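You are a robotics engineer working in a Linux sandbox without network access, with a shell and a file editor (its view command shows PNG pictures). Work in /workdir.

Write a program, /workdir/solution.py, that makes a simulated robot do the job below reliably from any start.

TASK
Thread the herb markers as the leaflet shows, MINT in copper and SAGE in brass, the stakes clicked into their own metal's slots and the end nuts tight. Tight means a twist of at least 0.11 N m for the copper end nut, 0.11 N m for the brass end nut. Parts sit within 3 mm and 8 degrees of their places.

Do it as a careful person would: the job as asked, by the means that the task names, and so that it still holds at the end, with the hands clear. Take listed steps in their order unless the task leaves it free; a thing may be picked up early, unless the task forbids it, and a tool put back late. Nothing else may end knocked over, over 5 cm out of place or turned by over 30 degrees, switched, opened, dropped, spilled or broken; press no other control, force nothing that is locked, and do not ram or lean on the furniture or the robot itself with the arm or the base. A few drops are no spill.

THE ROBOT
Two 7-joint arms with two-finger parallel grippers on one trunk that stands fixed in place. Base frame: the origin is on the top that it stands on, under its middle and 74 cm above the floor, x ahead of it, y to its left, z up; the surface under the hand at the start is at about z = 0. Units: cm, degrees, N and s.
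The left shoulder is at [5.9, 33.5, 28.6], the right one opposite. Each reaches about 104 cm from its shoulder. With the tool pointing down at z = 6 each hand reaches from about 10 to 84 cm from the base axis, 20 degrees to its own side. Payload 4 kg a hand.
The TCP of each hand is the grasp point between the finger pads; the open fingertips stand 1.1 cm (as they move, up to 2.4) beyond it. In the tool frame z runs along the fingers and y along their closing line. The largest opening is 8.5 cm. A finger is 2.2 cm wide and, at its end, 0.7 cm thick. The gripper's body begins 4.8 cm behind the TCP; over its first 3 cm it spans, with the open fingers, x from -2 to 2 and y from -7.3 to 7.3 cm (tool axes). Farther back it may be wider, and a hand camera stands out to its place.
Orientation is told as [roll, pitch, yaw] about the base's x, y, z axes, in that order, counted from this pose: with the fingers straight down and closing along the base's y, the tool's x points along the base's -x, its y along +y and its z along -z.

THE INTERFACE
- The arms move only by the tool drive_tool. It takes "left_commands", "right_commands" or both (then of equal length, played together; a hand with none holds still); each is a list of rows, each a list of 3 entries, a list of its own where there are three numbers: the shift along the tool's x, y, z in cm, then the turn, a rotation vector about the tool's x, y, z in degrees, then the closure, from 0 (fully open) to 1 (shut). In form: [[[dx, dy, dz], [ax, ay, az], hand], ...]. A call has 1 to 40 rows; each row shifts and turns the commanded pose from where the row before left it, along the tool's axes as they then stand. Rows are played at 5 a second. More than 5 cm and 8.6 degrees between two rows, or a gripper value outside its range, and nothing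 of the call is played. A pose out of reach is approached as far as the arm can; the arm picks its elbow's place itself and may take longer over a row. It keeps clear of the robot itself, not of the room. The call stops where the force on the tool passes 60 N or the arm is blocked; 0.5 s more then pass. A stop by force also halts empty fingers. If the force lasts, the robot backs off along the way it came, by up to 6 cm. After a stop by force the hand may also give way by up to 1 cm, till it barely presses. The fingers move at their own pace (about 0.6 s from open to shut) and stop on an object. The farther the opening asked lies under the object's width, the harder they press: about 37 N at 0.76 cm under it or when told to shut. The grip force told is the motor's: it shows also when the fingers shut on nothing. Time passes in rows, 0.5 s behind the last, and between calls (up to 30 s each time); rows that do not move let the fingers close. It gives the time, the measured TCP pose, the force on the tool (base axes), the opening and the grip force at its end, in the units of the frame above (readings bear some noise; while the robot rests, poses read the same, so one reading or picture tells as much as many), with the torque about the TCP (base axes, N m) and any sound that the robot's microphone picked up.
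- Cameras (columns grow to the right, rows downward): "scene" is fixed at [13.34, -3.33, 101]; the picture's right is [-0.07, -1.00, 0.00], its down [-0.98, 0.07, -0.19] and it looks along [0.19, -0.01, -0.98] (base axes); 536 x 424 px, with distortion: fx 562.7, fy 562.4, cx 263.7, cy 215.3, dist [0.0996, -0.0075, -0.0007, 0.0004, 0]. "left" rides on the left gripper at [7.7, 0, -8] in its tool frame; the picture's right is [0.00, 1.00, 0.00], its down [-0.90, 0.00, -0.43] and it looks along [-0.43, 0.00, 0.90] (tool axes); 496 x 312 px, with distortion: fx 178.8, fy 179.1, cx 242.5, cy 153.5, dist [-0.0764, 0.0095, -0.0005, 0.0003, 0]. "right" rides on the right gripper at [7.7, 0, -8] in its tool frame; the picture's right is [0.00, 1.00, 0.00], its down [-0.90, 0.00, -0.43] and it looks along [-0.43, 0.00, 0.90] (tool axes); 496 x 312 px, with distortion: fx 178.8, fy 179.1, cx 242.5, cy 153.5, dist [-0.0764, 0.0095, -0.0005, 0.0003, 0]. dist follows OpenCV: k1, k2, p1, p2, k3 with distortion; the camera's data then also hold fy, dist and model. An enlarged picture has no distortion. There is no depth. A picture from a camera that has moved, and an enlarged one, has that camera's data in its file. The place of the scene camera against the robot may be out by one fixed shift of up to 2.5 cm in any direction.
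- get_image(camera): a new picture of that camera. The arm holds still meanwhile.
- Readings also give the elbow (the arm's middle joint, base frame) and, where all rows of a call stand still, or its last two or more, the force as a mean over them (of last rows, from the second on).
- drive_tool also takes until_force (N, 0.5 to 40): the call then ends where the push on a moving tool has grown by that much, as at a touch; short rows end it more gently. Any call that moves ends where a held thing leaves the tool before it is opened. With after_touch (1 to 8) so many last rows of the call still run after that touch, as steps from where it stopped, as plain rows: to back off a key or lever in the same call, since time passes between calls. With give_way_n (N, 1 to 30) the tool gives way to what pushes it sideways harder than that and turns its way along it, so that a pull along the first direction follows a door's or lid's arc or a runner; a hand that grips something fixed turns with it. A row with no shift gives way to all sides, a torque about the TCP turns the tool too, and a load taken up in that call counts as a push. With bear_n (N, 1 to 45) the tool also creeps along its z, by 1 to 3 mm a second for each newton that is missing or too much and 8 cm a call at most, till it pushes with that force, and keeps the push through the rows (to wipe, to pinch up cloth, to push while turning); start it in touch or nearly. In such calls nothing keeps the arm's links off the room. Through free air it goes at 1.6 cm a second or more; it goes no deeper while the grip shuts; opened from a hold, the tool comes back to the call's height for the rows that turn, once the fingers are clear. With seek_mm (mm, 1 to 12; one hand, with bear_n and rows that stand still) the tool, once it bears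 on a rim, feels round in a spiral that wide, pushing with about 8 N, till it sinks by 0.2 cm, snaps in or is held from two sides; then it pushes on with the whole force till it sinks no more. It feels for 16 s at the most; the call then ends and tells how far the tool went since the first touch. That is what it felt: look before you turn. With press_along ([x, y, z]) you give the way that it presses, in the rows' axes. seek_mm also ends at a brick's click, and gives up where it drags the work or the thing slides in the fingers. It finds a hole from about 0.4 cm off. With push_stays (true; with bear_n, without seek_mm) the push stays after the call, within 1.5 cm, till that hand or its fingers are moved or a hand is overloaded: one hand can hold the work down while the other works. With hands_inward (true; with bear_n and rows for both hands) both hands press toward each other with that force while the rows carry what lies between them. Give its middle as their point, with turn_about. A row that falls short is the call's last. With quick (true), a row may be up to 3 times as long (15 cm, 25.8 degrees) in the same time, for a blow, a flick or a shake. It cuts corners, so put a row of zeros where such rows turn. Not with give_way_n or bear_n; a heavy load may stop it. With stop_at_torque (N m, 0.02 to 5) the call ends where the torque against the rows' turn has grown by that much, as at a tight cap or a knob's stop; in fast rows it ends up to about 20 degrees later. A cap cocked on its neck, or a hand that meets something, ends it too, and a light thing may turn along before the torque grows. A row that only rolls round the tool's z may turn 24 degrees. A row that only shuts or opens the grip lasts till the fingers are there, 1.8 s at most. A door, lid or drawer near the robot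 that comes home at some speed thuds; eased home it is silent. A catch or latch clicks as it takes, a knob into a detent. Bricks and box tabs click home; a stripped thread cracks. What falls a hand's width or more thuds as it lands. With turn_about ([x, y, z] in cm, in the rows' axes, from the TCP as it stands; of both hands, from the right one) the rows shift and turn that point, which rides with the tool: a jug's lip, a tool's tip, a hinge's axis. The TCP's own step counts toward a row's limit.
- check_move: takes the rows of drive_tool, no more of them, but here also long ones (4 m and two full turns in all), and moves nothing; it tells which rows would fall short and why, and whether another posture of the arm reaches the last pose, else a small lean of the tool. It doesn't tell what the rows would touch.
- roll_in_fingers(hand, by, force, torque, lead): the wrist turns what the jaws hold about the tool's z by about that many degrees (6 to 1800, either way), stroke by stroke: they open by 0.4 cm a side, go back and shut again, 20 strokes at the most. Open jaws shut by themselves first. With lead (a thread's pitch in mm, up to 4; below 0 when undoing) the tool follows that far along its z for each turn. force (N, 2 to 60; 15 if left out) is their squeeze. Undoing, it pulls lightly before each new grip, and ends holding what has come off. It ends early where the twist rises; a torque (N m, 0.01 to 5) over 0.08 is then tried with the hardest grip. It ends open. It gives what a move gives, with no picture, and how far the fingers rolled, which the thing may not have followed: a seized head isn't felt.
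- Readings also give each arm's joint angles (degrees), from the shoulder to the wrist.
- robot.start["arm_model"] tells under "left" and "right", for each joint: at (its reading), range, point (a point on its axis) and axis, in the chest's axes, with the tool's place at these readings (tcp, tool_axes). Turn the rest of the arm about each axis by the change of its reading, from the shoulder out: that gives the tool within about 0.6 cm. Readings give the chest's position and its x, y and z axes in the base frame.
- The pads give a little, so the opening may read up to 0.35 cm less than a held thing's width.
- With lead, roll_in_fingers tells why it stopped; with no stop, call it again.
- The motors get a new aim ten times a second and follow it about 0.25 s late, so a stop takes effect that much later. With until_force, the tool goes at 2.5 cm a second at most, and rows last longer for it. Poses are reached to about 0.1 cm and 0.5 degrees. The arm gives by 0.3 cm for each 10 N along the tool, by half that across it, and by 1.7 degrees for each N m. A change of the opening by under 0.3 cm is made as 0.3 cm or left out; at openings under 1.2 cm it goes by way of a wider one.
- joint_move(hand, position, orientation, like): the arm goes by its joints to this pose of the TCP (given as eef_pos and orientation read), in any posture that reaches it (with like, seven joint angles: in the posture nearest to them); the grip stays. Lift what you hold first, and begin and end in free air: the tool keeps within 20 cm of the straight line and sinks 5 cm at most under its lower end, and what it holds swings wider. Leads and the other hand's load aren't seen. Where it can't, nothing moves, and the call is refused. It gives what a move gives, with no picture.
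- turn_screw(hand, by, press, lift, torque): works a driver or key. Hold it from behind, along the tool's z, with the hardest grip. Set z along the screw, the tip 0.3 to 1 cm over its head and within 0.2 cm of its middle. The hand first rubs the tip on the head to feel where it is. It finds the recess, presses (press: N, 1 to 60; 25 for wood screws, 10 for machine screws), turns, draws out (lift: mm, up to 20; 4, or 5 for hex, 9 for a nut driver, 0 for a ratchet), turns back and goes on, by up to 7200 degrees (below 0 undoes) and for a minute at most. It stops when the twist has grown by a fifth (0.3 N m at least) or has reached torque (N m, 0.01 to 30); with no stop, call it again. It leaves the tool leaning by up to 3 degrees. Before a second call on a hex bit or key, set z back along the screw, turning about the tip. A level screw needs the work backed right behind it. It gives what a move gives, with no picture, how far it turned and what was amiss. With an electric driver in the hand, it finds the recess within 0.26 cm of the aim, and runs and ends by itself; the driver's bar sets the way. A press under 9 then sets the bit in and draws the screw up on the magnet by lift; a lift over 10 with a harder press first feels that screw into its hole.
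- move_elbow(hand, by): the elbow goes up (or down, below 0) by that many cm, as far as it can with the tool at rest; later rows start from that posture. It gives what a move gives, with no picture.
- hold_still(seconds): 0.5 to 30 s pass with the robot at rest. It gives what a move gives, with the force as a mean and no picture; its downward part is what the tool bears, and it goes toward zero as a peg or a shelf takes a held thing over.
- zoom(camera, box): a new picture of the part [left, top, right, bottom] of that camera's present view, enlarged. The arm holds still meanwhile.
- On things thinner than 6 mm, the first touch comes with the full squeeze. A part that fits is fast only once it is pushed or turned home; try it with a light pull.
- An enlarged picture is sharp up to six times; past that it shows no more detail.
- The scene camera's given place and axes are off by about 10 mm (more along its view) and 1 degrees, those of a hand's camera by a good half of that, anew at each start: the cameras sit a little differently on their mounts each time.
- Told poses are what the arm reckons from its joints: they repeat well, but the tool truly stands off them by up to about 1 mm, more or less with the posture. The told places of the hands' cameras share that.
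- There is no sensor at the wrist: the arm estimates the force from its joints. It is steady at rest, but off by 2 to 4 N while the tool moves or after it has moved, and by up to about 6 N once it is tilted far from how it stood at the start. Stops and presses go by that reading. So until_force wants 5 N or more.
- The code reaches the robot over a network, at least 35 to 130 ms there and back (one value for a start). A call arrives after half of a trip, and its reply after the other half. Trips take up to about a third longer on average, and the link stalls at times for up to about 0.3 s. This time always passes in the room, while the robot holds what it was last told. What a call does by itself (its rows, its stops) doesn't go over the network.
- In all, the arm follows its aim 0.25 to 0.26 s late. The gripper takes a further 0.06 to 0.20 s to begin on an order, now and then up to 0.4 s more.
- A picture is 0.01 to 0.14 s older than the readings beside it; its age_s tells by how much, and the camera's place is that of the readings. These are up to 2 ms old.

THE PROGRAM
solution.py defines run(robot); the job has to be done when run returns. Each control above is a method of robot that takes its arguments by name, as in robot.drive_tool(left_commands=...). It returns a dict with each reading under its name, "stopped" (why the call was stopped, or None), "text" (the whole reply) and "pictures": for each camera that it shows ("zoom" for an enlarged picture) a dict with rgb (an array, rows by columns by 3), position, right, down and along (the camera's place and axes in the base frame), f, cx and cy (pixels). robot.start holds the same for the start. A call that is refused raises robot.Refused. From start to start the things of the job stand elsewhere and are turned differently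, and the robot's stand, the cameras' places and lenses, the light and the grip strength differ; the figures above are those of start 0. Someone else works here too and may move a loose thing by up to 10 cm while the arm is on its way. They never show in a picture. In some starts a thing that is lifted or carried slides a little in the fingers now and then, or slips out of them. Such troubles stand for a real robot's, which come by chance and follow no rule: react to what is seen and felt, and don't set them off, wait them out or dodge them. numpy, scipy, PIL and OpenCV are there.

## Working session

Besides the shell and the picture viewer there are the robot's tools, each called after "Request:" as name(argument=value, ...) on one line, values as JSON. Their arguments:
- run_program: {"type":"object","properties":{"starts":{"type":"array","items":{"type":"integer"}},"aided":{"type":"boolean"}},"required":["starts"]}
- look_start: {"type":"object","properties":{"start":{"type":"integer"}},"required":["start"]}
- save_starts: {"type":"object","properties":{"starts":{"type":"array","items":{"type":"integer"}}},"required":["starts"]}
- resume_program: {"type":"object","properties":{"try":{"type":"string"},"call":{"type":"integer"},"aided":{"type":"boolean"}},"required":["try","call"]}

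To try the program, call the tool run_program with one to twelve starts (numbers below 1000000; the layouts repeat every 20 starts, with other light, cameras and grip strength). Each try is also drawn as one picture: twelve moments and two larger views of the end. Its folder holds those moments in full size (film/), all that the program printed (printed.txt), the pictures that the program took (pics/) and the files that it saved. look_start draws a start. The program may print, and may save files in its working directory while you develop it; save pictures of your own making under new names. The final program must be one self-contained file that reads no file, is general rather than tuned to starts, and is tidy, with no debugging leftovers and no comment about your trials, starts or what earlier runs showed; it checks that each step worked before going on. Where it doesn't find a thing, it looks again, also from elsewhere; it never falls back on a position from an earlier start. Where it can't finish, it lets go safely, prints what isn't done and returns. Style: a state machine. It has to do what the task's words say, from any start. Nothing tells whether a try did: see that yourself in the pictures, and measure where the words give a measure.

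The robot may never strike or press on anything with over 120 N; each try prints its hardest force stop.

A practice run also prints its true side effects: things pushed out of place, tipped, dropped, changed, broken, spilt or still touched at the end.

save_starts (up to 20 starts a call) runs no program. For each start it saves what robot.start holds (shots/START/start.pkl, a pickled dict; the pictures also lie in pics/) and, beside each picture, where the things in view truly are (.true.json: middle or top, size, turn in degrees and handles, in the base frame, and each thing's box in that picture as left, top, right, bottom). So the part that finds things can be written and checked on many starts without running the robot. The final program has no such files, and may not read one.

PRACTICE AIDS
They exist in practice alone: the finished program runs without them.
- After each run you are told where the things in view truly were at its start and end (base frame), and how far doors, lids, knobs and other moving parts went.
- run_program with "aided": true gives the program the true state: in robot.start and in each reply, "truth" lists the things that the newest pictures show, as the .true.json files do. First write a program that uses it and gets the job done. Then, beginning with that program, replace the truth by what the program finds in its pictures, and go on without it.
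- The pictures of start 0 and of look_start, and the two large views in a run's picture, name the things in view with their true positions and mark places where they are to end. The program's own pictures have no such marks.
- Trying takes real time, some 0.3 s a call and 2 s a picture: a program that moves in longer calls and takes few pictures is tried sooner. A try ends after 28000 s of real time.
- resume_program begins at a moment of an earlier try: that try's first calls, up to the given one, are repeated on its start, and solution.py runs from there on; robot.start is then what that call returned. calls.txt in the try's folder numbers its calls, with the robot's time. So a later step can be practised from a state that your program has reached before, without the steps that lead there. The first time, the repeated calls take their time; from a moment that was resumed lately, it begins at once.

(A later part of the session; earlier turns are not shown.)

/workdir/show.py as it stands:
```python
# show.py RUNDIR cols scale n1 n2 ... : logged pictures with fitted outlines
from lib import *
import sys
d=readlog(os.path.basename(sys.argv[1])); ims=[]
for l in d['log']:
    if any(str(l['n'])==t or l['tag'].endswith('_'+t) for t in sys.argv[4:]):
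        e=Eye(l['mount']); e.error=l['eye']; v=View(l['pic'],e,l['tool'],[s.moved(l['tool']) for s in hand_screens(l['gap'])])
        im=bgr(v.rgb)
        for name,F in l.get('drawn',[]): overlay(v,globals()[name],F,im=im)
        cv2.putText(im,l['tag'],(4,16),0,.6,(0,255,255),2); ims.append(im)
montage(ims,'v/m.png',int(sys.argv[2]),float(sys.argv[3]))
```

```bash
cd /workdir && cat dev/m_job.py
```

```text
# ---------------------------------------------------------------- the job

Step = collections.namedtuple("Step", "metal kind")
STEPS = [Step(metal, None) for metal in WORDS] + [Step(metal, GLASS_BEAD) for metal in WORDS]
STEPS += [Step(metal, CUBES[WORDS[metal][-layer]]) for layer in (1, 2, 3, 4) for metal in ("brass", "copper")]
STEPS += [Step(metal, NUTS[metal]) for metal in WORDS]

OVERVIEWS = np.array([(30, 23, 0), (30, -23, 0), (31, 0, 0), (21, 12, 0), (21, -12, 0), (43, 14, 0), (43, -14, 0),
                      (24, 34, 0), (24, -38, 0), (42, 34, 0), (42, -38, 0)], float)
CALIBRATION_VIEWS = ((-45, 0, 7), (-135, 0, -7), (-180, 25, 0), (-225, 0, 7), (-90, -20, -7), (0, 20, 0), (45, 0, -7))
OVER_RODS = JIG_TOP + ROD_TIP + 6.5
TOUCH, HARDEST_PUSH = 6.0, 50.0
NUT_TORQUE, NUT_PITCH, NUT_TURNS = 0.17, 0.8, 4.5
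TWIST_ALLOWANCE = 1.5
MOST_SETBACKS = 12

State = enum.Enum("State", "SURVEY CALIBRATE NEXT_STEP SEARCH FIND_STAKE PICK_STAKE HAND_OVER INSERT PRESS "
                           "RETAKE FIND_PART PICK_PART SET_DOWN THREAD START_NUT TIGHTEN CHECK SQUARE RECOVER "
                           "WITHDRAW END")


class Hold:
    """What the working hand holds: the thing's pose in the tool frame and its width between the pads."""

    def __init__(self, frame, width):
        self.frame, self.width = frame, width


class Job:
    """A state machine: each state is the method of the same name, which gives the state that follows."""

    def __init__(self, robot):
        self.rig = Rig(robot)
        self.bench = Bench(self.rig)
        self.steps = list(STEPS)
        self.overviews, self.wide_views = [], list(self.rig.lenses.values())
        self.uncalibrated = list(HANDS)
        self.hand, self.hold, self.spot = HANDS[0], None, None
        self.ways_out = {}
        self.last_seen = self.on_rod = None
        self.placed = self.tight = False
        self.setbacks = self.searches = self.misses = self.checks = 0
        self.failed = State.SURVEY

    def run(self, state=State.SURVEY):
        while state is not State.END:
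            try:
                state = getattr(self, state.name.lower())()
            except Setback as setback:
                print(f"{state.name}: {setback}")
                self.setbacks += 1
                self.failed = self.failed if state is State.RECOVER else state
                state = State.END if self.setbacks > MOST_SETBACKS + 3 else State.RECOVER
        for step in self.steps:
            print(f"Not done: {self.describe(step)}")

    @staticmethod
    def describe(step):
        return f"{step.kind.name} on the {step.metal} stake" if step.kind else f"{step.metal} stake in its slot"

    @property
    def step(self):
        return self.steps[0]

    @property
    def finding(self):
        return State.FIND_PART if self.step.kind else State.FIND_STAKE

    def hand_for(self, place):
        return "left" if place[1] > self.bench.jig[1, 3] / 2 else "right"

    def with_either_hand(self, action):
        """Does something with the working hand; where that cannot reach, the other one takes over."""
        try:
            return action()
        except OutOfReach:
            self.rig.park(self.hand)
            self.hand = OTHER[self.hand]
            return action()

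    # --- holding

    def take_hold(self, frame, width):
        self.hold = Hold(frame, width)
        self.rig.loads[self.hand] = np.array([[*frame[:3, 3], 1.3]]) if self.step.kind else stake_balls(frame)

    def end_hold(self):
        self.rig.loads[self.hand], self.hold = NO_LOAD, None

    def held_pose(self):
        return self.rig.tool(self.hand) @ self.hold.frame

    def slipped_out(self):
        return self.rig.gap(self.hand) < 0.55 * self.hold.width

    def check_hold(self):
        if self.slipped_out():
            raise Setback("it has slipped out of the fingers")

    def measure_hold(self, leeway=0.07):
        """Looks at how a part or a hanging stake sits in the fingers; tells whether it was to be seen."""
        self.check_hold()
        frame, kind = self.held_pose(), self.step.kind
        if kind:
            found = in_fingers(kind, frame, self.rig.look(self.hand, frame[:3, 3], 2.0), leeway)
        else:
            found = hanging_stake(frame, self.rig.look(self.hand, carry(frame, np.outer((-BLADE, 2), Z)), 1.0))
        if found is not None:
            self.take_hold(inverse(self.rig.tool(self.hand)) @ found, self.hold.width)
        return found is not None

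    def carry_to(self, goal, posture):
        self.rig.travel(self.hand, goal, posture)
        self.check_hold()

    def routing(self):
        """The state that deals with what is held."""
        if self.misses >= 2:
            return State.SET_DOWN
        if not self.step.kind:
            if angle_between(self.hold.frame[:3, 2], -Z) < 25:
                return State.INSERT
            return State.HAND_OVER if rod_grasps(self.hold.frame) else State.SET_DOWN
        return State.THREAD if readiness(self.step.kind, self.hold.frame, self.hold.width) <= 1 else State.SET_DOWN

    # --- close quarters

    def mark_way_out(self, hand, direction, goal):
        self.ways_out[hand] = (direction, goal[:3, 3] @ direction)

    def come_out(self, hand):
        """Takes a hand back from close quarters into free air."""
        if hand in self.ways_out:
            (direction, level), here = self.ways_out[hand], self.rig.aims[hand]
            self.rig.go(hand, shifted(here, direction * max(level - here[:3, 3] @ direction, 0)), 2.0)
            del self.ways_out[hand]

    def feel_to(self, hand, goal, step, slack=0.0):
        """A slow move that ends at a touch; tells whether it came within the slack of its goal."""
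        arrived = self.rig.glide(hand, goal, step, until_force=TOUCH)
        return arrived or np.linalg.norm(self.rig.tool(hand)[:3, 3] - goal[:3, 3]) < slack

    def pick_up(self, plan, tool):
        """Comes down on a thing as planned and shuts the fingers on it."""
        rig, hand = self.rig, self.hand
        self.mark_way_out(hand, Z, shifted(tool, LIFT * Z))
        rig.go(hand, tool @ pose(place=-2.4 * Z))
        if not self.feel_to(hand, tool, 0.5, 0.2):
            raise Setback("the fingers met something on their way down")
        if not min(plan.width, 1.8) - 0.3 < rig.grip(hand, 0) < plan.width + 0.3:
            raise Setback("the fingers did not close on it")
        self.take_hold(plan.held, plan.width)

    def close_on_rod(self, hand):
        if abs(self.rig.grip(hand, 0) - ROD_WIDTH) > 0.2:
            raise Setback("the fingers did not close on the rod")

    def ease_in(self, level):
        """Gets what is held past a rim and under a height: first by bearing on it, then by feeling round as well."""
        rig, hand = self.rig, self.hand
        for search in ({}, {"seek_mm": 4}):
            self.check_hold()
            if self.held_pose()[2, 3] > level:
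                down = rig.tool(hand)[:3, :3].T @ -Z
                rig.drive(hand, rig.rest_rows(hand, 10), bear_n=8, press_along=down.tolist(), **search)
                rig.aims[hand] = rig.tool(hand)
        self.check_hold()
        return self.held_pose()[2, 3] <= level

    def mark_placed(self):
        """From here on the thing counts as being on its rod or in its slot, till a check shows otherwise."""
        self.placed, self.checks = True, 0
        self.bench.stacks.setdefault(self.step.metal, [])
        self.bench.publish()
        self.mark_way_out(self.hand, Z, pose(place=Z * OVER_RODS))

    def leave_on_rod(self):
        """Lets go of what has been put in its place and lifts the hand off the rod."""
        self.mark_placed()
        self.rig.grip(self.hand, 3.0)
        self.end_hold()
        self.come_out(self.hand)
        return State.CHECK

    # --- looking

    def check_jig(self):
        """Looks at the jig, so that the next moves go by where it stands now."""
        moved = self.bench.track_jig(self.rig.look(self.hand, carry(self.bench.jig, JIG_CORNERS), 1.0))
        if moved is None:
            moved = self.bench.track_jig(self.rig.look_round(self.hand))
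        if moved is None or moved > 1.5:
            raise Setback("the jig is not where it was")

    def overview(self, middle):
        hand = "left" if middle[1] >= 0 else "right"
        tool = self.rig.viewpoint(middle, 45, 0, 11)
        self.rig.park(OTHER[hand])
        if self.rig.posture(hand, [tool])[0] is None or self.rig.hand_room(hand, tool)[0] < 2:
            tool = self.rig.take_vantage(hand, middle, 40, 11)[0]
        else:
            self.rig.travel(hand, tool)
        corners = grid((-21, 21), (-30, 30), [0.0]) @ turn(Z, heading(tool[:3, 0])).T
        return hand, self.rig.look(hand, middle + corners)

    def look_in_stereo(self, points, spare, shunned=()):
        second = self.with_either_hand(
            lambda: self.rig.take_vantage(self.hand, np.mean(points, axis=0), 21, 0, (-7, 7), shunned))[1]
        views = [self.rig.look(self.hand, points, spare)]
        self.rig.go(self.hand, second)
        return views + [self.rig.look(self.hand, points, spare)]

    # --- states: getting to know the bench

    def survey(self):
        for middle in OVERVIEWS[len(self.overviews):max(len(self.overviews) + 1, 3)]:
            hand, view = self.overview(middle)
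            self.overviews.append(view)
            self.wide_views.append(self.rig.look_round(hand))
        self.bench.find_fixtures(self.overviews, self.wide_views)
        return State.CALIBRATE

    def calibrate(self):
        rig, bench, hand, views = self.rig, self.bench, self.uncalibrated[0], []
        rig.park(OTHER[hand])
        rig.screens = bench.leaflet
        for yaw, lean, aside in CALIBRATION_VIEWS:
            tool = rig.viewpoint(bench.jig[:3, 3], 20, yaw + 15 * rig.arms[hand].side + 20 * self.setbacks, lean, aside)
            if len(views) < 6 and rig.hand_room(hand, tool)[0] > 2 and rig.posture(hand, [tool])[0] is not None:
                rig.travel(hand, tool)
                views.append(rig.look(hand, carry(bench.jig, JIG_CORNERS), 1.5))
        jig = settle_eye(views, bench.jig)
        if jig is None:
            bench.track_jig(self.overview(bench.jig[:3, 3] * (1, 1, 0))[1])
            raise Setback("the views of the jig do not agree")
        self.uncalibrated.pop(0)
        bench.jig = copper_first(jig, views)
        bench.publish()
        if self.uncalibrated:
            return State.CALIBRATE
        bench.find_surroundings(self.overviews, self.wide_views)
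        for view, middle in zip(self.overviews, OVERVIEWS):
            view.screens += rig.screens
            bench.take_in(view, middle, ON_RAILS)
        return State.NEXT_STEP

    def next_step(self):
        self.setbacks = self.searches = self.misses = 0
        self.last_seen, self.placed, self.tight = None, False, False
        return self.finding if self.steps else State.WITHDRAW

    def search(self):
        """Takes another overview, beginning where the thing was last seen."""
        middles = list(OVERVIEWS)
        if self.last_seen is not None:
            last = np.clip(self.last_seen, (20, -36, 0), (44, 32, 0))
            middles = [last] + sorted(middles, key=lambda middle: np.linalg.norm(middle - last))
        if self.searches >= len(middles):
            print(f"Nothing is to be found for: {self.describe(self.step)}")
            return State.WITHDRAW
        middle, self.searches = middles[self.searches], self.searches + 1
        view = self.overview(middle)[1]
        if view.frames(carry(self.bench.jig, JIG_CORNERS)).all():
            self.bench.track_jig(view)
        self.bench.track_boards(view)
        self.bench.take_in(view, middle, 1.5)
        return self.finding

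    # --- states: the stakes

    def find_stake(self):
        metal, bench = self.step.metal, self.bench
        if metal not in bench.stakes:
            return State.SEARCH
        guess = bench.stakes[metal]
        self.hand, self.last_seen = self.hand_for(guess[:3, 3]), guess[:3, 3]
        crosswise = [pose(downward(heading(guess[:3, 2]) + yaw)) for yaw in (90, -90)]
        bench.note_stake(metal, locate_stake(metal, guess, self.look_in_stereo(carry(guess, STAKE_ENDS), 2.0, crosswise)))
        return State.PICK_STAKE if metal in bench.stakes else State.SEARCH

    def pick_stake(self):
        rig, metal = self.rig, self.step.metal
        stake, self.searches = self.bench.stakes[metal], 0
        plan = self.with_either_hand(lambda: plan_stake_grasp(rig, self.hand, metal, stake))
        rig.grip(self.hand, plan.opening)
        rig.travel(self.hand, plan.hover, plan.posture)
        view = rig.look(self.hand, carry(stake, np.outer((-BLADE, 4), Z)), 1.0)
        seen, share = fit(STAKE, stake, [view], (0.3, 0.3, 0.02, 0.01, 0.01, 1), (0.3, 0.2, 0.1, 0.05), np.eye(3))
        if share < 0.4:
            raise Setback("the stake is not where it was")
        self.pick_up(plan, seen @ inverse(stake) @ plan.tool)
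        self.bench.note_stake(metal, None)
        self.come_out(self.hand)
        return self.routing()

    def hand_over(self):
        """The other hand takes the stake's rod end on, so that it can hold the stake upright."""
        rig, giver, taker = self.rig, self.hand, OTHER[self.hand]
        self.check_hold()
        rig.park(taker)
        self.misses += 1
        giving, posture, grasp = plan_hand_over(rig, giver, self.hold.frame)
        self.carry_to(giving, posture)
        rig.grip(taker, 3.0)
        guess = self.held_pose()
        (before, _), posture = rig.choose(taker, [(0, [guess @ grasp @ pose(place=-9 * Z), guess @ grasp])])
        rig.travel(taker, before, posture)
        self.check_hold()
        stake = offered_stake(guess, rig.look(giver, carry(guess, np.outer((-BLADE, 2), Z)), 1.5),
                              rig.look(taker, carry(guess, STAKE_ENDS), 2.5))
        if stake is None:
            raise Setback("the stake is not to be seen between the fingers")
        self.take_hold(inverse(rig.tool(giver)) @ stake, self.hold.width)
        if turn_between(stake, guess) > 25:
            return self.routing()
        tool = stake @ grasp
        rig.go(taker, tool @ pose(place=-7.5 * Z))
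        self.mark_way_out(taker, -tool[:3, 2], before)
        if not self.feel_to(taker, tool, 0.5, 0.7):
            raise Setback("the fingers met something on their way to the rod")
        self.close_on_rod(taker)
        self.end_hold()
        self.hand, self.misses, frame = taker, 0, inverse(rig.tool(taker)) @ stake
        self.take_hold(shifted(frame, -frame[1, 3] * Y), ROD_WIDTH)
        del self.ways_out[taker]
        self.mark_way_out(giver, -giving[:3, 2], giving @ pose(place=-APPROACH * Z))
        rig.grip(giver, 3.5)
        self.come_out(giver)
        return State.INSERT

    def insert(self):
        rig, bench, hand, metal = self.rig, self.bench, self.hand, self.step.metal
        rig.park(OTHER[hand])
        self.measure_hold()

        def tool_for(yaw, height):
            return bench.seat(metal) @ pose(turn(Z, yaw), Z * height) @ inverse(self.hold.frame)

        options = [(0, [tool_for(yaw, height) for height in (BLADE + 3.5, -0.6)], yaw) for yaw in (0, 180)]
        tools, posture, yaw = rig.choose(hand, [option for option in options
                                                if rig.hand_room(hand, option[1], load=NO_LOAD).min() > 0.5])
        self.carry_to(tools[0], posture)
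        self.check_jig()
        self.measure_hold()
        self.mark_way_out(hand, Z, tools[0])
        self.misses += 1
        rig.go(hand, tool_for(yaw, BLADE + 1.2))
        self.measure_hold()
        rig.go(hand, rig.corrected(hand, tool_for(yaw, BLADE + 0.6)))
        rig.sounds = ""
        self.feel_to(hand, shifted(rig.aims[hand], -1.8 * Z), 0.2)
        if not self.ease_in(JIG_TOP + BLADE - 0.9):
            raise Setback("the blade did not find the slot")
        return State.PRESS

    def press(self):
        """Slides the blade down its slot and pushes till it clicks."""
        rig, hand = self.rig, self.hand
        self.mark_placed()
        spare = self.held_pose()[2, 3] - JIG_TOP - 0.7
        if spare > 0:
            self.feel_to(hand, shifted(rig.aims[hand], -spare * Z), 0.5)
            self.ease_in(JIG_TOP + 1.1)
        aim = rig.aims[hand]
        for _ in range(30):
            clicked, aim = "snap" in rig.sounds or "click" in rig.sounds, shifted(aim, -0.3 * Z)
            rig.glide(hand, aim, 0.15)
            if clicked or rig.state["stopped"] or rig.force(hand)[2] > HARDEST_PUSH:
                break
            rig.aims[hand] = aim
        if not rig.state["stopped"]:
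            rig.aims[hand] = aim
            rig.glide(hand, rig.tool(hand))
        return self.leave_on_rod()

    def retake(self):
        """Takes hold of the rod of a stake that stands in its slot but is not home."""
        self.misses += 1
        height = self.on_rod[2, 3] + ROD_TIP + PALM + 0.6
        self.come_round(heading(self.bench.jig[:3, 0]) + np.array([0, 180]), height, [])
        self.close_on_rod(self.hand)
        self.take_hold(inverse(self.rig.tool(self.hand)) @ self.on_rod, ROD_WIDTH)
        self.rig.sounds = ""
        return State.PRESS

    # --- states: the small parts

    def find_part(self):
        spot = self.bench.likeliest(self.step.kind, self.searches / 3)
        if spot is None:
            return State.SEARCH
        self.spot, self.hand = spot, self.hand_for(spot.place)
        if spot.kind:
            return State.PICK_PART
        spot.looks.append(self.rig.tool(self.hand))
        views = self.look_in_stereo([spot.place], 2.0, spot.looks[:-1])
        spot.looks[-1] = views[0].tool
        self.bench.identify(spot, views)
        if spot.kind is None and not self.searches:
            self.last_seen = spot.place
            return State.SEARCH
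        return State.FIND_PART

    def pick_part(self):
        rig, spot, kind = self.rig, self.spot, self.step.kind
        self.last_seen, self.searches, plans = spot.place, 0, []
        for hand in (self.hand, OTHER[self.hand]):
            if not plans or plans[0][0].cost > 11:
                rig.park(OTHER[hand])
                plans += [(plan, hand) for plan in [plan_grasp(rig, hand, spot)] if plan]
        spot.kind, spot.looks = None, []
        if not plans:
            raise Setback(f"there is no way to grasp the {kind.name}")
        plan, hand = min(plans, key=lambda pair: pair[0].cost)
        self.hand = hand
        spot.grasps.append(plan.tool)
        rig.park(OTHER[hand])
        rig.grip(hand, plan.opening)
        rig.travel(hand, plan.hover, plan.posture)
        seen = follow(kind, spot.frame, rig.look(hand, spot.place, 2.2))
        if seen is None:
            raise Setback(f"the {kind.name} is not where it was")
        tool = (seen @ inverse(spot.frame) if kind.letter else pose(place=seen[:3, 3] - spot.place)) @ plan.tool
        self.pick_up(plan, tool)
        self.bench.remove(spot)
        self.measure_hold(0.4)
        self.come_out(hand)
        return self.routing()

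    def put_down(self):
        rig, hand, kind = self.rig, self.hand, self.step.kind
        for _ in range(3):
            held = self.hold.frame
            (above, tool), posture = plan_set_down(rig, self.bench, hand, kind, held, self.hold.width)
            self.carry_to(above, posture)
            if kind:
                self.measure_hold()
            if np.linalg.norm((held - self.hold.frame)[:3, 3]) < 0.15 and turn_between(held, self.hold.frame) < 6:
                break
        self.mark_way_out(hand, Z, above)
        rig.go(hand, shifted(tool, 2 * Z))
        self.lower_and_let_go(tool)

    def lower_and_let_go(self, tool):
        rig, hand = self.rig, self.hand
        self.feel_to(hand, tool, 0.4)
        self.last_seen = self.held_pose()[:3, 3]
        if not self.step.kind:
            self.bench.note_stake(self.step.metal, self.held_pose())
        self.mark_way_out(hand, Z, shifted(rig.aims[hand], LIFT * Z))
        rig.grip(hand, self.hold.width + 1.4)
        self.end_hold()
        self.come_out(hand)

    def set_down(self):
        """Puts the thing on the table, to take it anew with a better grasp."""
        self.put_down()
        kind, self.misses = self.step.kind, 0
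        if kind:
            self.bench.add(Spot(self.last_seen, turn(Z, kind.hue)[:2, 0] * kind.strength))
        self.setbacks += 0.5
        return self.finding if self.setbacks < MOST_SETBACKS else State.WITHDRAW

    def thread(self):
        rig, bench, hand, (metal, kind) = self.rig, self.bench, self.hand, self.step
        rig.park(OTHER[hand])

        def tool_for(yaw, bottom):
            part = bench.seat(metal) @ pose(turn(Z, yaw + TWIST_ALLOWANCE), Z * (bottom + kind.half))
            return part @ inverse(kind.righted(self.hold.frame, -Z))

        def lowest():
            return max(bench.stack_height(metal) + 0.1, ROD_TIP + PALM + 0.35 - self.hold.frame[2, 3] - kind.half)

        options = []
        for yaw in range(0, 360, 90 if kind.letter else 30):
            tools = [tool_for(yaw, bottom) for bottom in (ROD_TIP + 3, lowest())]
            room = rig.hand_room(hand, tools, 3.0, but=(metal,), load=NO_LOAD).min()
            cost = max(2 - room, 0) if room > 0.3 else np.inf
            if kind.shape is NUT:
                posture = rig.posture(hand, tools)[0]
                cost += np.inf if posture is None else 4 - rig.arms[hand].wrist_room(posture) / 90
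            options.append((cost, tools, yaw))
        tools, posture, yaw = rig.choose(hand, options)
        self.carry_to(tools[0], posture)
        self.check_jig()
        self.measure_hold()
        if self.routing() is not State.THREAD:
            return self.routing()
        self.mark_way_out(hand, Z, tools[0])
        self.misses += 1
        rig.go(hand, tool_for(yaw, ROD_TIP + 1.2))
        rig.go(hand, rig.corrected(hand, tool_for(yaw, ROD_TIP + 0.5)))
        self.feel_to(hand, shifted(rig.aims[hand], -1.7 * Z), 0.2)
        on_tip, (least, most) = JIG_TOP + ROD_TIP + kind.half, (0.2, 0.8) if kind.shape is NUT else (0.9, np.inf)
        if not self.ease_in(on_tip - least) or self.held_pose()[2, 3] < on_tip - most:
            raise Setback(f"the {kind.name} did not find the rod")
        if kind.shape is NUT:
            return State.START_NUT
        self.feel_to(hand, shifted(rig.aims[hand], Z * (JIG_TOP + lowest() + kind.half - self.held_pose()[2, 3])), 0.5)
        return self.leave_on_rod()

    def start_nut(self):
        """Gives the nut its first turn without letting go of it."""
        rig, hand = self.rig, self.hand
        self.mark_placed()
        down = rig.tool(hand)[:3, :3].T @ -Z
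        count = int(np.clip((rig.arms[hand].wrist_room(rig.joints(hand)) - 15) // 8, 1, 40))
        rig.drive(hand, [[[0.0] * 3, (8 * down).tolist(), 1.0]] * count, turn_about=self.hold.frame[:3, 3].tolist(),
                  bear_n=5, press_along=down.tolist())
        rig.aims[hand] = rig.tool(hand)
        return self.leave_on_rod()

    def come_round(self, yaws, height, twists):
        """Lowers the open fingers round the top part of the stack, at a yaw from which the hand can twist so far."""
        rig, hand, metal, options = self.rig, self.hand, self.step.metal, []
        place = self.bench.seat(metal)[:2, 3]
        for yaw in yaws:
            tools = [pose(downward(yaw), (*place, OVER_RODS))]
            tools += [pose(downward(yaw + twist), (*place, height)) for twist in (0, *twists)]
            if rig.hand_room(hand, tools, 3.4, but=(metal,)).min() > 0.3:
                options.append((0, tools))
        (above, around, *_), posture = rig.choose(hand, options)
        rig.grip(hand, 3.4)
        rig.travel(hand, above, posture)
        self.check_jig()
        around[:2, 3] = self.bench.seat(metal)[:2, 3]
        self.mark_way_out(hand, Z, above)
        if not self.feel_to(hand, around, 0.5, 0.3):
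            raise Setback("the fingers met something on their way down the stake")

    def tighten(self):
        """Screws the nut down. If it seems tight before it has had its turns, it is tried once more."""
        rig, hand = self.rig, self.hand
        self.misses += 1
        height = JIG_TOP + self.bench.stack_height(self.step.metal) + 0.6 + fingertip(1.7)
        self.come_round(range(0, 360, 30), height, (-45, 45))
        turned = 0
        for _ in range(8):
            rig.glide(hand, shifted(rig.aims[hand], (height - rig.aims[hand][2, 3]) * Z))
            reply = rig.call("roll_in_fingers", hand=hand, by=480, force=15, torque=NUT_TORQUE, lead=NUT_PITCH)
            rig.aims[hand] = rig.tool(hand)
            turned += reply["fingers rolled"]
            if "torque asked" in str(reply["stopped"]) and (turned > 360 * NUT_TURNS or reply["fingers rolled"] < 45):
                self.tight = True
                return self.leave_on_rod()
        raise Setback("the nut does not come tight")

    def square(self):
        """Turns the top cube square to the jig."""
        rig, hand, cube = self.rig, self.hand, self.on_rod
        self.misses += 1
        twist = wrap(heading(self.bench.jig[:3, 0]) + TWIST_ALLOWANCE - heading(cube[:3, 0]), 90)
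        height = max(cube[2, 3] + fingertip(1.8) - 0.5, JIG_TOP + ROD_TIP + PALM + 0.35)
        self.come_round(heading(cube[:3, 0]) + np.arange(0, 360, 90), height, [twist])
        rig.grip(hand, 1.6)
        rig.go(hand, rig.aims[hand] @ pose(turn(Z, -twist)))
        return self.leave_on_rod()

    def check(self):
        """Looks, from another side each time, whether the thing sits in its place."""
        rig, bench, hand, (metal, kind) = self.rig, self.bench, self.hand, self.step
        self.checks += 1
        in_stack = pose(place=Z * (bench.stack_height(metal) + kind.half if kind else 0))
        here, aside = rig.aims[hand], rig.aims[hand] @ pose(place=6 * X)
        if self.checks == 1 and rig.line_room(hand, here, aside) > 1.5 and rig.posture(hand, [here, aside])[0] is not None:
            rig.go(hand, aside)
        else:
            rig.take_vantage(hand, (bench.seat(metal) @ in_stack)[:3, 3] + Z, 24, -25, shunned=[here])
        bench.track_jig(rig.look(hand, carry(bench.jig, JIG_CORNERS), 1.0))
        place = bench.seat(metal) @ in_stack
        view = rig.look(hand, place[:3, 3], 2.5)
        view.screens = [screen for screen in view.screens if screen not in rig.things.get(metal, [])]
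        self.on_rod = on_axis(kind, place, view)
        if self.on_rod is not None and kind in NUTS.values() and not self.tight:
            return State.TIGHTEN
        if self.on_rod is None or abs(self.on_rod[2, 3] - place[2, 3]) > 0.25:
            if self.checks < 4:
                return State.CHECK
            if self.on_rod is not None and self.misses < 4 and (self.tight or not kind):
                return State.TIGHTEN if kind else State.RETAKE
            self.placed = self.tight = False
            if not kind:
                bench.stacks.pop(metal, None)
                bench.publish()
            raise Setback(f"not to be seen: {self.describe(self.step)}")
        askew = abs(wrap(heading(self.on_rod[:3, 0]) - heading(place[:3, 0]) - 1, 90))
        if kind and kind.letter and askew > 3.5 and self.misses < 4:
            return State.SQUARE
        if kind:
            bench.stacks[metal].append(kind)
            bench.publish()
        self.steps.pop(0)
        return State.NEXT_STEP

    # --- states: when something has gone wrong, and the end

    def recover(self):
        rig = self.rig
        if self.hold and (self.placed or self.slipped_out()):
            self.last_seen, self.searches = self.held_pose()[:3, 3], 0
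            self.end_hold()
            if np.linalg.norm((self.last_seen - self.bench.seat(self.step.metal)[:3, 3])[:2]) < 3:
                self.mark_placed()
        for hand in list(self.ways_out):
            rig.aims[hand] = rig.tool(hand)
            if rig.gap(hand) < 2.4 and not (self.hold and self.hand == hand):
                rig.grip(hand, 2.8)
            self.come_out(hand)
        if self.setbacks >= MOST_SETBACKS or not self.steps:
            return State.WITHDRAW
        if self.uncalibrated:
            return self.failed
        if self.hold:
            return self.routing()
        if self.placed:
            self.checks = max(self.checks, 1)
            return State.CHECK
        return State.SEARCH

    def withdraw(self):
        """Puts down what is still held and takes both hands clear."""
        if self.hold and self.failed is State.WITHDRAW:
            lowest = place_balls(self.rig.aims[self.hand], self.rig.loads[self.hand])[..., 2].min()
            self.lower_and_let_go(shifted(self.rig.aims[self.hand], (0.9 - lowest) * Z))
        elif self.hold:
            self.put_down()
        for hand in HANDS:
            self.rig.park(hand)
        return State.END


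def run(robot):
    Job(robot).run()
```

```bash
cd /workdir && sed -n 360,400p runs/029_start109/trace.txt | cut -c1-200; cat mkrec.py evrec.py cmprec.py showrec.py
```

```text
  #231 t=533 joint_move left  -> [27.75  8.98 13.99] z[ 0.19 -0.18 -0.97] yaw -45 gap 3.0 F[1.6 1.  1.2] 
  #232 zoom left
  #233 t=535 drive_tool left  -> [17.8  -0.95 13.97] z[ 0.19 -0.18 -0.97] yaw -45 gap 3.0 F[-0.6  0.4 -0.9] 
  #234 zoom left
    recognise: [22.64  4.13  0.9 ] floors [0.0] -> None [truth threading jig err [-6.26  6.23 -2.8 ] yaw -19.0]
  cpu 3.9
== FIND_PART after #234 t=535 : glass bead on the brass stake
  #235 t=540 joint_move left  -> [19.05 -7.77 22.83] z[ 0.12 -0.38 -0.92] yaw -38 gap 3.0 F[-0.2 -0.3 -1. ] 
  #236 t=545 joint_move left  -> [40. 40. 32.] z[ 0.  0. -1.] yaw 60 gap 3.0 F[-0.6 -0.5  0.5] 
  #237 t=548 joint_move right  -> [ 32.1  -37.21  14.25] z[-0. -0. -1.] yaw 90 gap 3.0 F[-1.5  0.2  0.7] 
  #238 zoom right
  #239 t=550 drive_tool right  -> [ 46.09 -37.22  14.21] z[-0.01 -0.   -1.  ] yaw 90 gap 3.0 F[-0.5  1.5  0.7] 
  #240 zoom right
    recognise: [ 39.11 -40.79   1.7 ] floors [0.0, 0.8] -> brass end nut [ 39.32 -41.09   0.87] z[0. 0. 1.] head -0.0 level True [truth round glass bead err [0.02 0.01 0.27] yaw 166.0]
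  cpu 5.2
== FIND_PART after #240 t=550 : glass bead on the brass stake
  #241 t=556 joint_move right  -> [ 39.97 -40.03  32.04] z[ 0.  0. -1.] yaw 60 gap 3.0 F[-0.9  0.4 -0.2] 
  #242 t=562 joint_move left  -> [34.37 14.6  28.92] z[ 0.12 -0.02 -0.99] yaw 76 gap 3.0 F[-1.1  2.  -0.5] 
  #243 t=569 joint_move left  -> [41.22 -5.81 13.98] z[-0.18 -0.18 -0.97] yaw -135 gap 3.0 F[0.4 2.8 0.9] 
  #244 zoom left
  #245 t=571 drive_tool left  -> [31.27  4.12 14.03] z[-0.18 -0.18 -0.97] yaw -135 gap 3.0 F[-0.4  0.1 -1.4] 
  #246 zoom left
    recognise: [36.41 -0.71  0.9 ] floors [0.0] -> None [truth threading jig err [ 7.51  1.39 -2.8 ] yaw -19.0]
  cpu 4.2
== FIND_PART after #246 t=571 : glass bead on the brass stake
== SEARCH after #246 t=571 : glass bead on the brass stake
  #247 t=585 joint_move left  -> [26.75 12.01 35.64] z[-0.19  0.   -0.98] yaw 0 gap 3.0 F[-1.2 -1.3  0.5] 
  #248 zoom left
    track_jig: moved 0.04141432789605184 share 0.82 [28.83 -2.05  7.4 ] z[-0. -0.  1.] head 161.1
    take_in: stakes {} spots (37,40 co) (36,-1 O ) (34,41 S ) (34,43 co) (33,45 R ) (33,47 N ) (32,11 R !) (32,16 O !) (28,16 G !) (28,12 E ) (23,29 N ) (23,4 R ) (22,17 S ) (17,28 T ) (17,20 M ) (39,
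== FIND_PART after #248 t=585 : glass bead on the brass stake
  #249 t=589 joint_move left  -> [39.99 40.09 32.01] z[-0. -0. -1.] yaw 60 gap 3.0 F[-0.5  0.   0.2] 
  #250 t=592 joint_move right  -> [ 34.83 -42.87  13.42] z[-0. -0. -1.] yaw 90 gap 3.0 F[-0.6  0.8  1.3] 
  #251 zoom right
  #252 t=594 drive_tool right  -> [ 48.79 -42.76  13.46] z[-0.01  0.   -1.  ] yaw 90 gap 3.0 F[-0.8  1.1  1.3] 
  #253 zoom right
    recognise: [ 41.86 -46.41   0.9 ] floors [0.0] -> None [truth round glass bead err [ 2.56 -5.31  0.3 ] yaw 166.0]
  cpu 3.8
== FIND_PART after #253 t=594 : glass bead on the brass stake
  #254 t=599 joint_move right  -> [ 40.03 -40.01  32.01] z[ 0. -0. -1.] yaw 60 gap 3.0 F[-1.3 -1.3  0.9] 
  #255 t=604 joint_move left  -> [32.28 43.43 28.19] z[-0.22 -0.05 -0.97] yaw 127 gap 3.0 F[-0.6  1.2 -1.6] 
# builds data/rec.pkl : all logged recognise calls with truth
from lib import *
import re,sys
out=open('data/rec.pkl','wb'); n=0
for p in sorted(glob.glob('runs/0[2-9][0-9]_start*')):
    run=p.split('/')[-1]
    if not os.path.exists(p+'/stream.pkl') or not os.path.exists(p+'/log.pkl'): continue
    rows=[]; zs=[]; at=None
    for l in open(p+'/trace.txt'):
        m=re.match(r'== \w+ after #(\d+)',l)
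        if m: at=int(m[1])
        m=re.match(r'  #(\d+) zoom',l)
        if m: zs.append(int(m[1]))
        m=re.match(r'    recognise: \[([^]]*)\] floors \[([^]]*)\] -> (\S+)',l)
        if m: rows.append((at,zs[-2:],np.array(m[1].split(),float),[float(x) for x in m[2].split(',')],m[3]))
    if not rows: continue
    d=readlog(run); L={l['n']:l for l in d['log']}
    for at,zs,P,fl,got in rows:
        if at not in d['marks'] or not all(z in L for z in zs): continue
        sp=min(pickle.loads(d['marks'][at])['spots'],key=lambda s:np.linalg.norm(s['place']-P))
        ts=[t for z in zs for t in (L[z]['truth'] or []) if 'centre' in t and ('bead' in t['name'] or 'nut' in t['name'])]
        if L[zs[0]]['truth'] is None: continue
        pickle.dump(dict(run=run,zs=zs,P=P,floors=fl,got=got,tint=sp['tint'],truth=[(t['name'],t['centre']) for t in ts],views=[{k:L[z][k] for k in('pic','mount','eye','tool','gap')} for z in zs]),out); n+=1
print(n)
# evrec.py TAG PART OF : runs recognise over data/rec.pkl
from lib import *
import lib,sys
tag,part,of=sys.argv[1],int(sys.argv[2]),int(sys.argv[3]); f=open('data/rec.pkl','rb'); res={}; i=-1; last=[]
_rc=lib.read_cube
def rc(*a):
    r=_rc(*a); last.append((r[0].letter,round(r[2],3))); return r
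lib.read_cube=rc
while 1:
    try: c=pickle.load(f); i+=1
    except EOFError: break
    if i%of!=part or c['run']=='020_start0': continue
    vs=[]
    for l in c['views']:
        e=Eye(l['mount']); e.error=l['eye']; vs.append(View(l['pic'],e,l['tool'],[s.moved(l['tool']) for s in hand_screens(l['gap'])]))
    last.clear(); r=recognise(vs,c['P'],c['tint'],c['floors'])
    res[i]=dict({k:v for k,v in c.items() if k!='views'},r=r and (r[0].name,r[1],r[2]),m=list(last),seen=r and tint_at(vs,r[1][:3,3]))
pickle.dump(res,open(f'data/ev_{tag}_{part}.pkl','wb'))
from lib import *
import sys,collections
N={'red':'M','orange':'A','yellow':'I','green':'G','teal':'T','blue':'E','purple':'S','pink':'N','white':'O','grey':'R'}
def name(t): w=t.split(); return N[w[0]]+' bead' if 'letter' in t else 'glass bead' if 'glass' in t else t
def judge(c):
    ts=[(name(n),np.array(p)) for n,p in c['truth']]
    if c['r']:
        n,p=min(ts,key=lambda t:np.linalg.norm(t[1]-c['r'][1][:3,3]),default=('none',np.zeros(3))); e=np.linalg.norm(p-c['r'][1][:3,3])
        return ('ok' if n==c['r'][0] and e<.45 else 'WRONG',f"{c['r'][0]} for {n} e {e:.2f}")
    n,p=min(ts,key=lambda t:np.linalg.norm(t[1]-c['P']),default=('none',np.zeros(3)))
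    return ('MISS',n) if np.linalg.norm(p-c['P'])<1.5 else ('none','')
if __name__=='__main__':
  for tag in sys.argv[1:]:
    R={}
    for f in glob.glob(f'data/ev_{tag}_*.pkl'): R.update(pickle.load(open(f,'rb')))
    J={i:judge(c) for i,c in R.items()}; print(tag,collections.Counter(j[0] for j in J.values()))
    for i in sorted(J):
        if J[i][0] in('WRONG','MISS'): print('  ',i,R[i]['run'],R[i]['zs'],*J[i],[(a,float(b)) for a,b in R[i]['m']])
    for k in CUBES:
        ms=sorted(max(b for a,b in c['m']) for i,c in R.items() if J[i][0]=='ok' and c['r'][0]==k+' bead'); print(k,len(ms),np.array(ms[:3]),np.median(ms),end=' | ')
    print('\nbest cube match with nothing there',np.array(sorted(max(b for a,b in c['m']) for i,c in R.items() if J[i][0]=='none')[-8:]))
    print('best cube match on rounds',np.array(sorted(max(b for a,b in c['m']) for i,c in R.items() if J[i][0]=='ok' and c['r'][0][1]!=' ')[-8:]))
from lib import *
import sys
R={}
for f in glob.glob(f'data/ev_{sys.argv[1]}_*.pkl'): R.update(pickle.load(open(f,'rb')))
want=[int(a) for a in sys.argv[2:]]; f=open('data/rec.pkl','rb'); ims={}
for i in range(max(want)+1):
    c=pickle.load(f)
    if i in want:
        l=c['views'][0]; e=Eye(l['mount']); e.error=l['eye']; v=View(l['pic'],e,l['tool']); r=R[i]['r']
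        im=overlay(v,next(k for k in KINDS if k.name==r[0]).shape,r[1]) if r else bgr(v.rgb)
        cv2.circle(im,tuple(v.project(c['P']).astype(int)),4,(0,0,255),-1)
        cv2.putText(im,f"{i} {r[0] if r else None} {c['tint']} {R[i]['seen']}",(4,20),0,.6,(0,255,255),2); ims[i]=im
montage([ims[i] for i in want],'v/m.png',4,.6)
```

```bash
cd /workdir && python3 show.py runs/029_start109 2 1.0 238 240 && python3 mkrec.py
```

```text
1370
```

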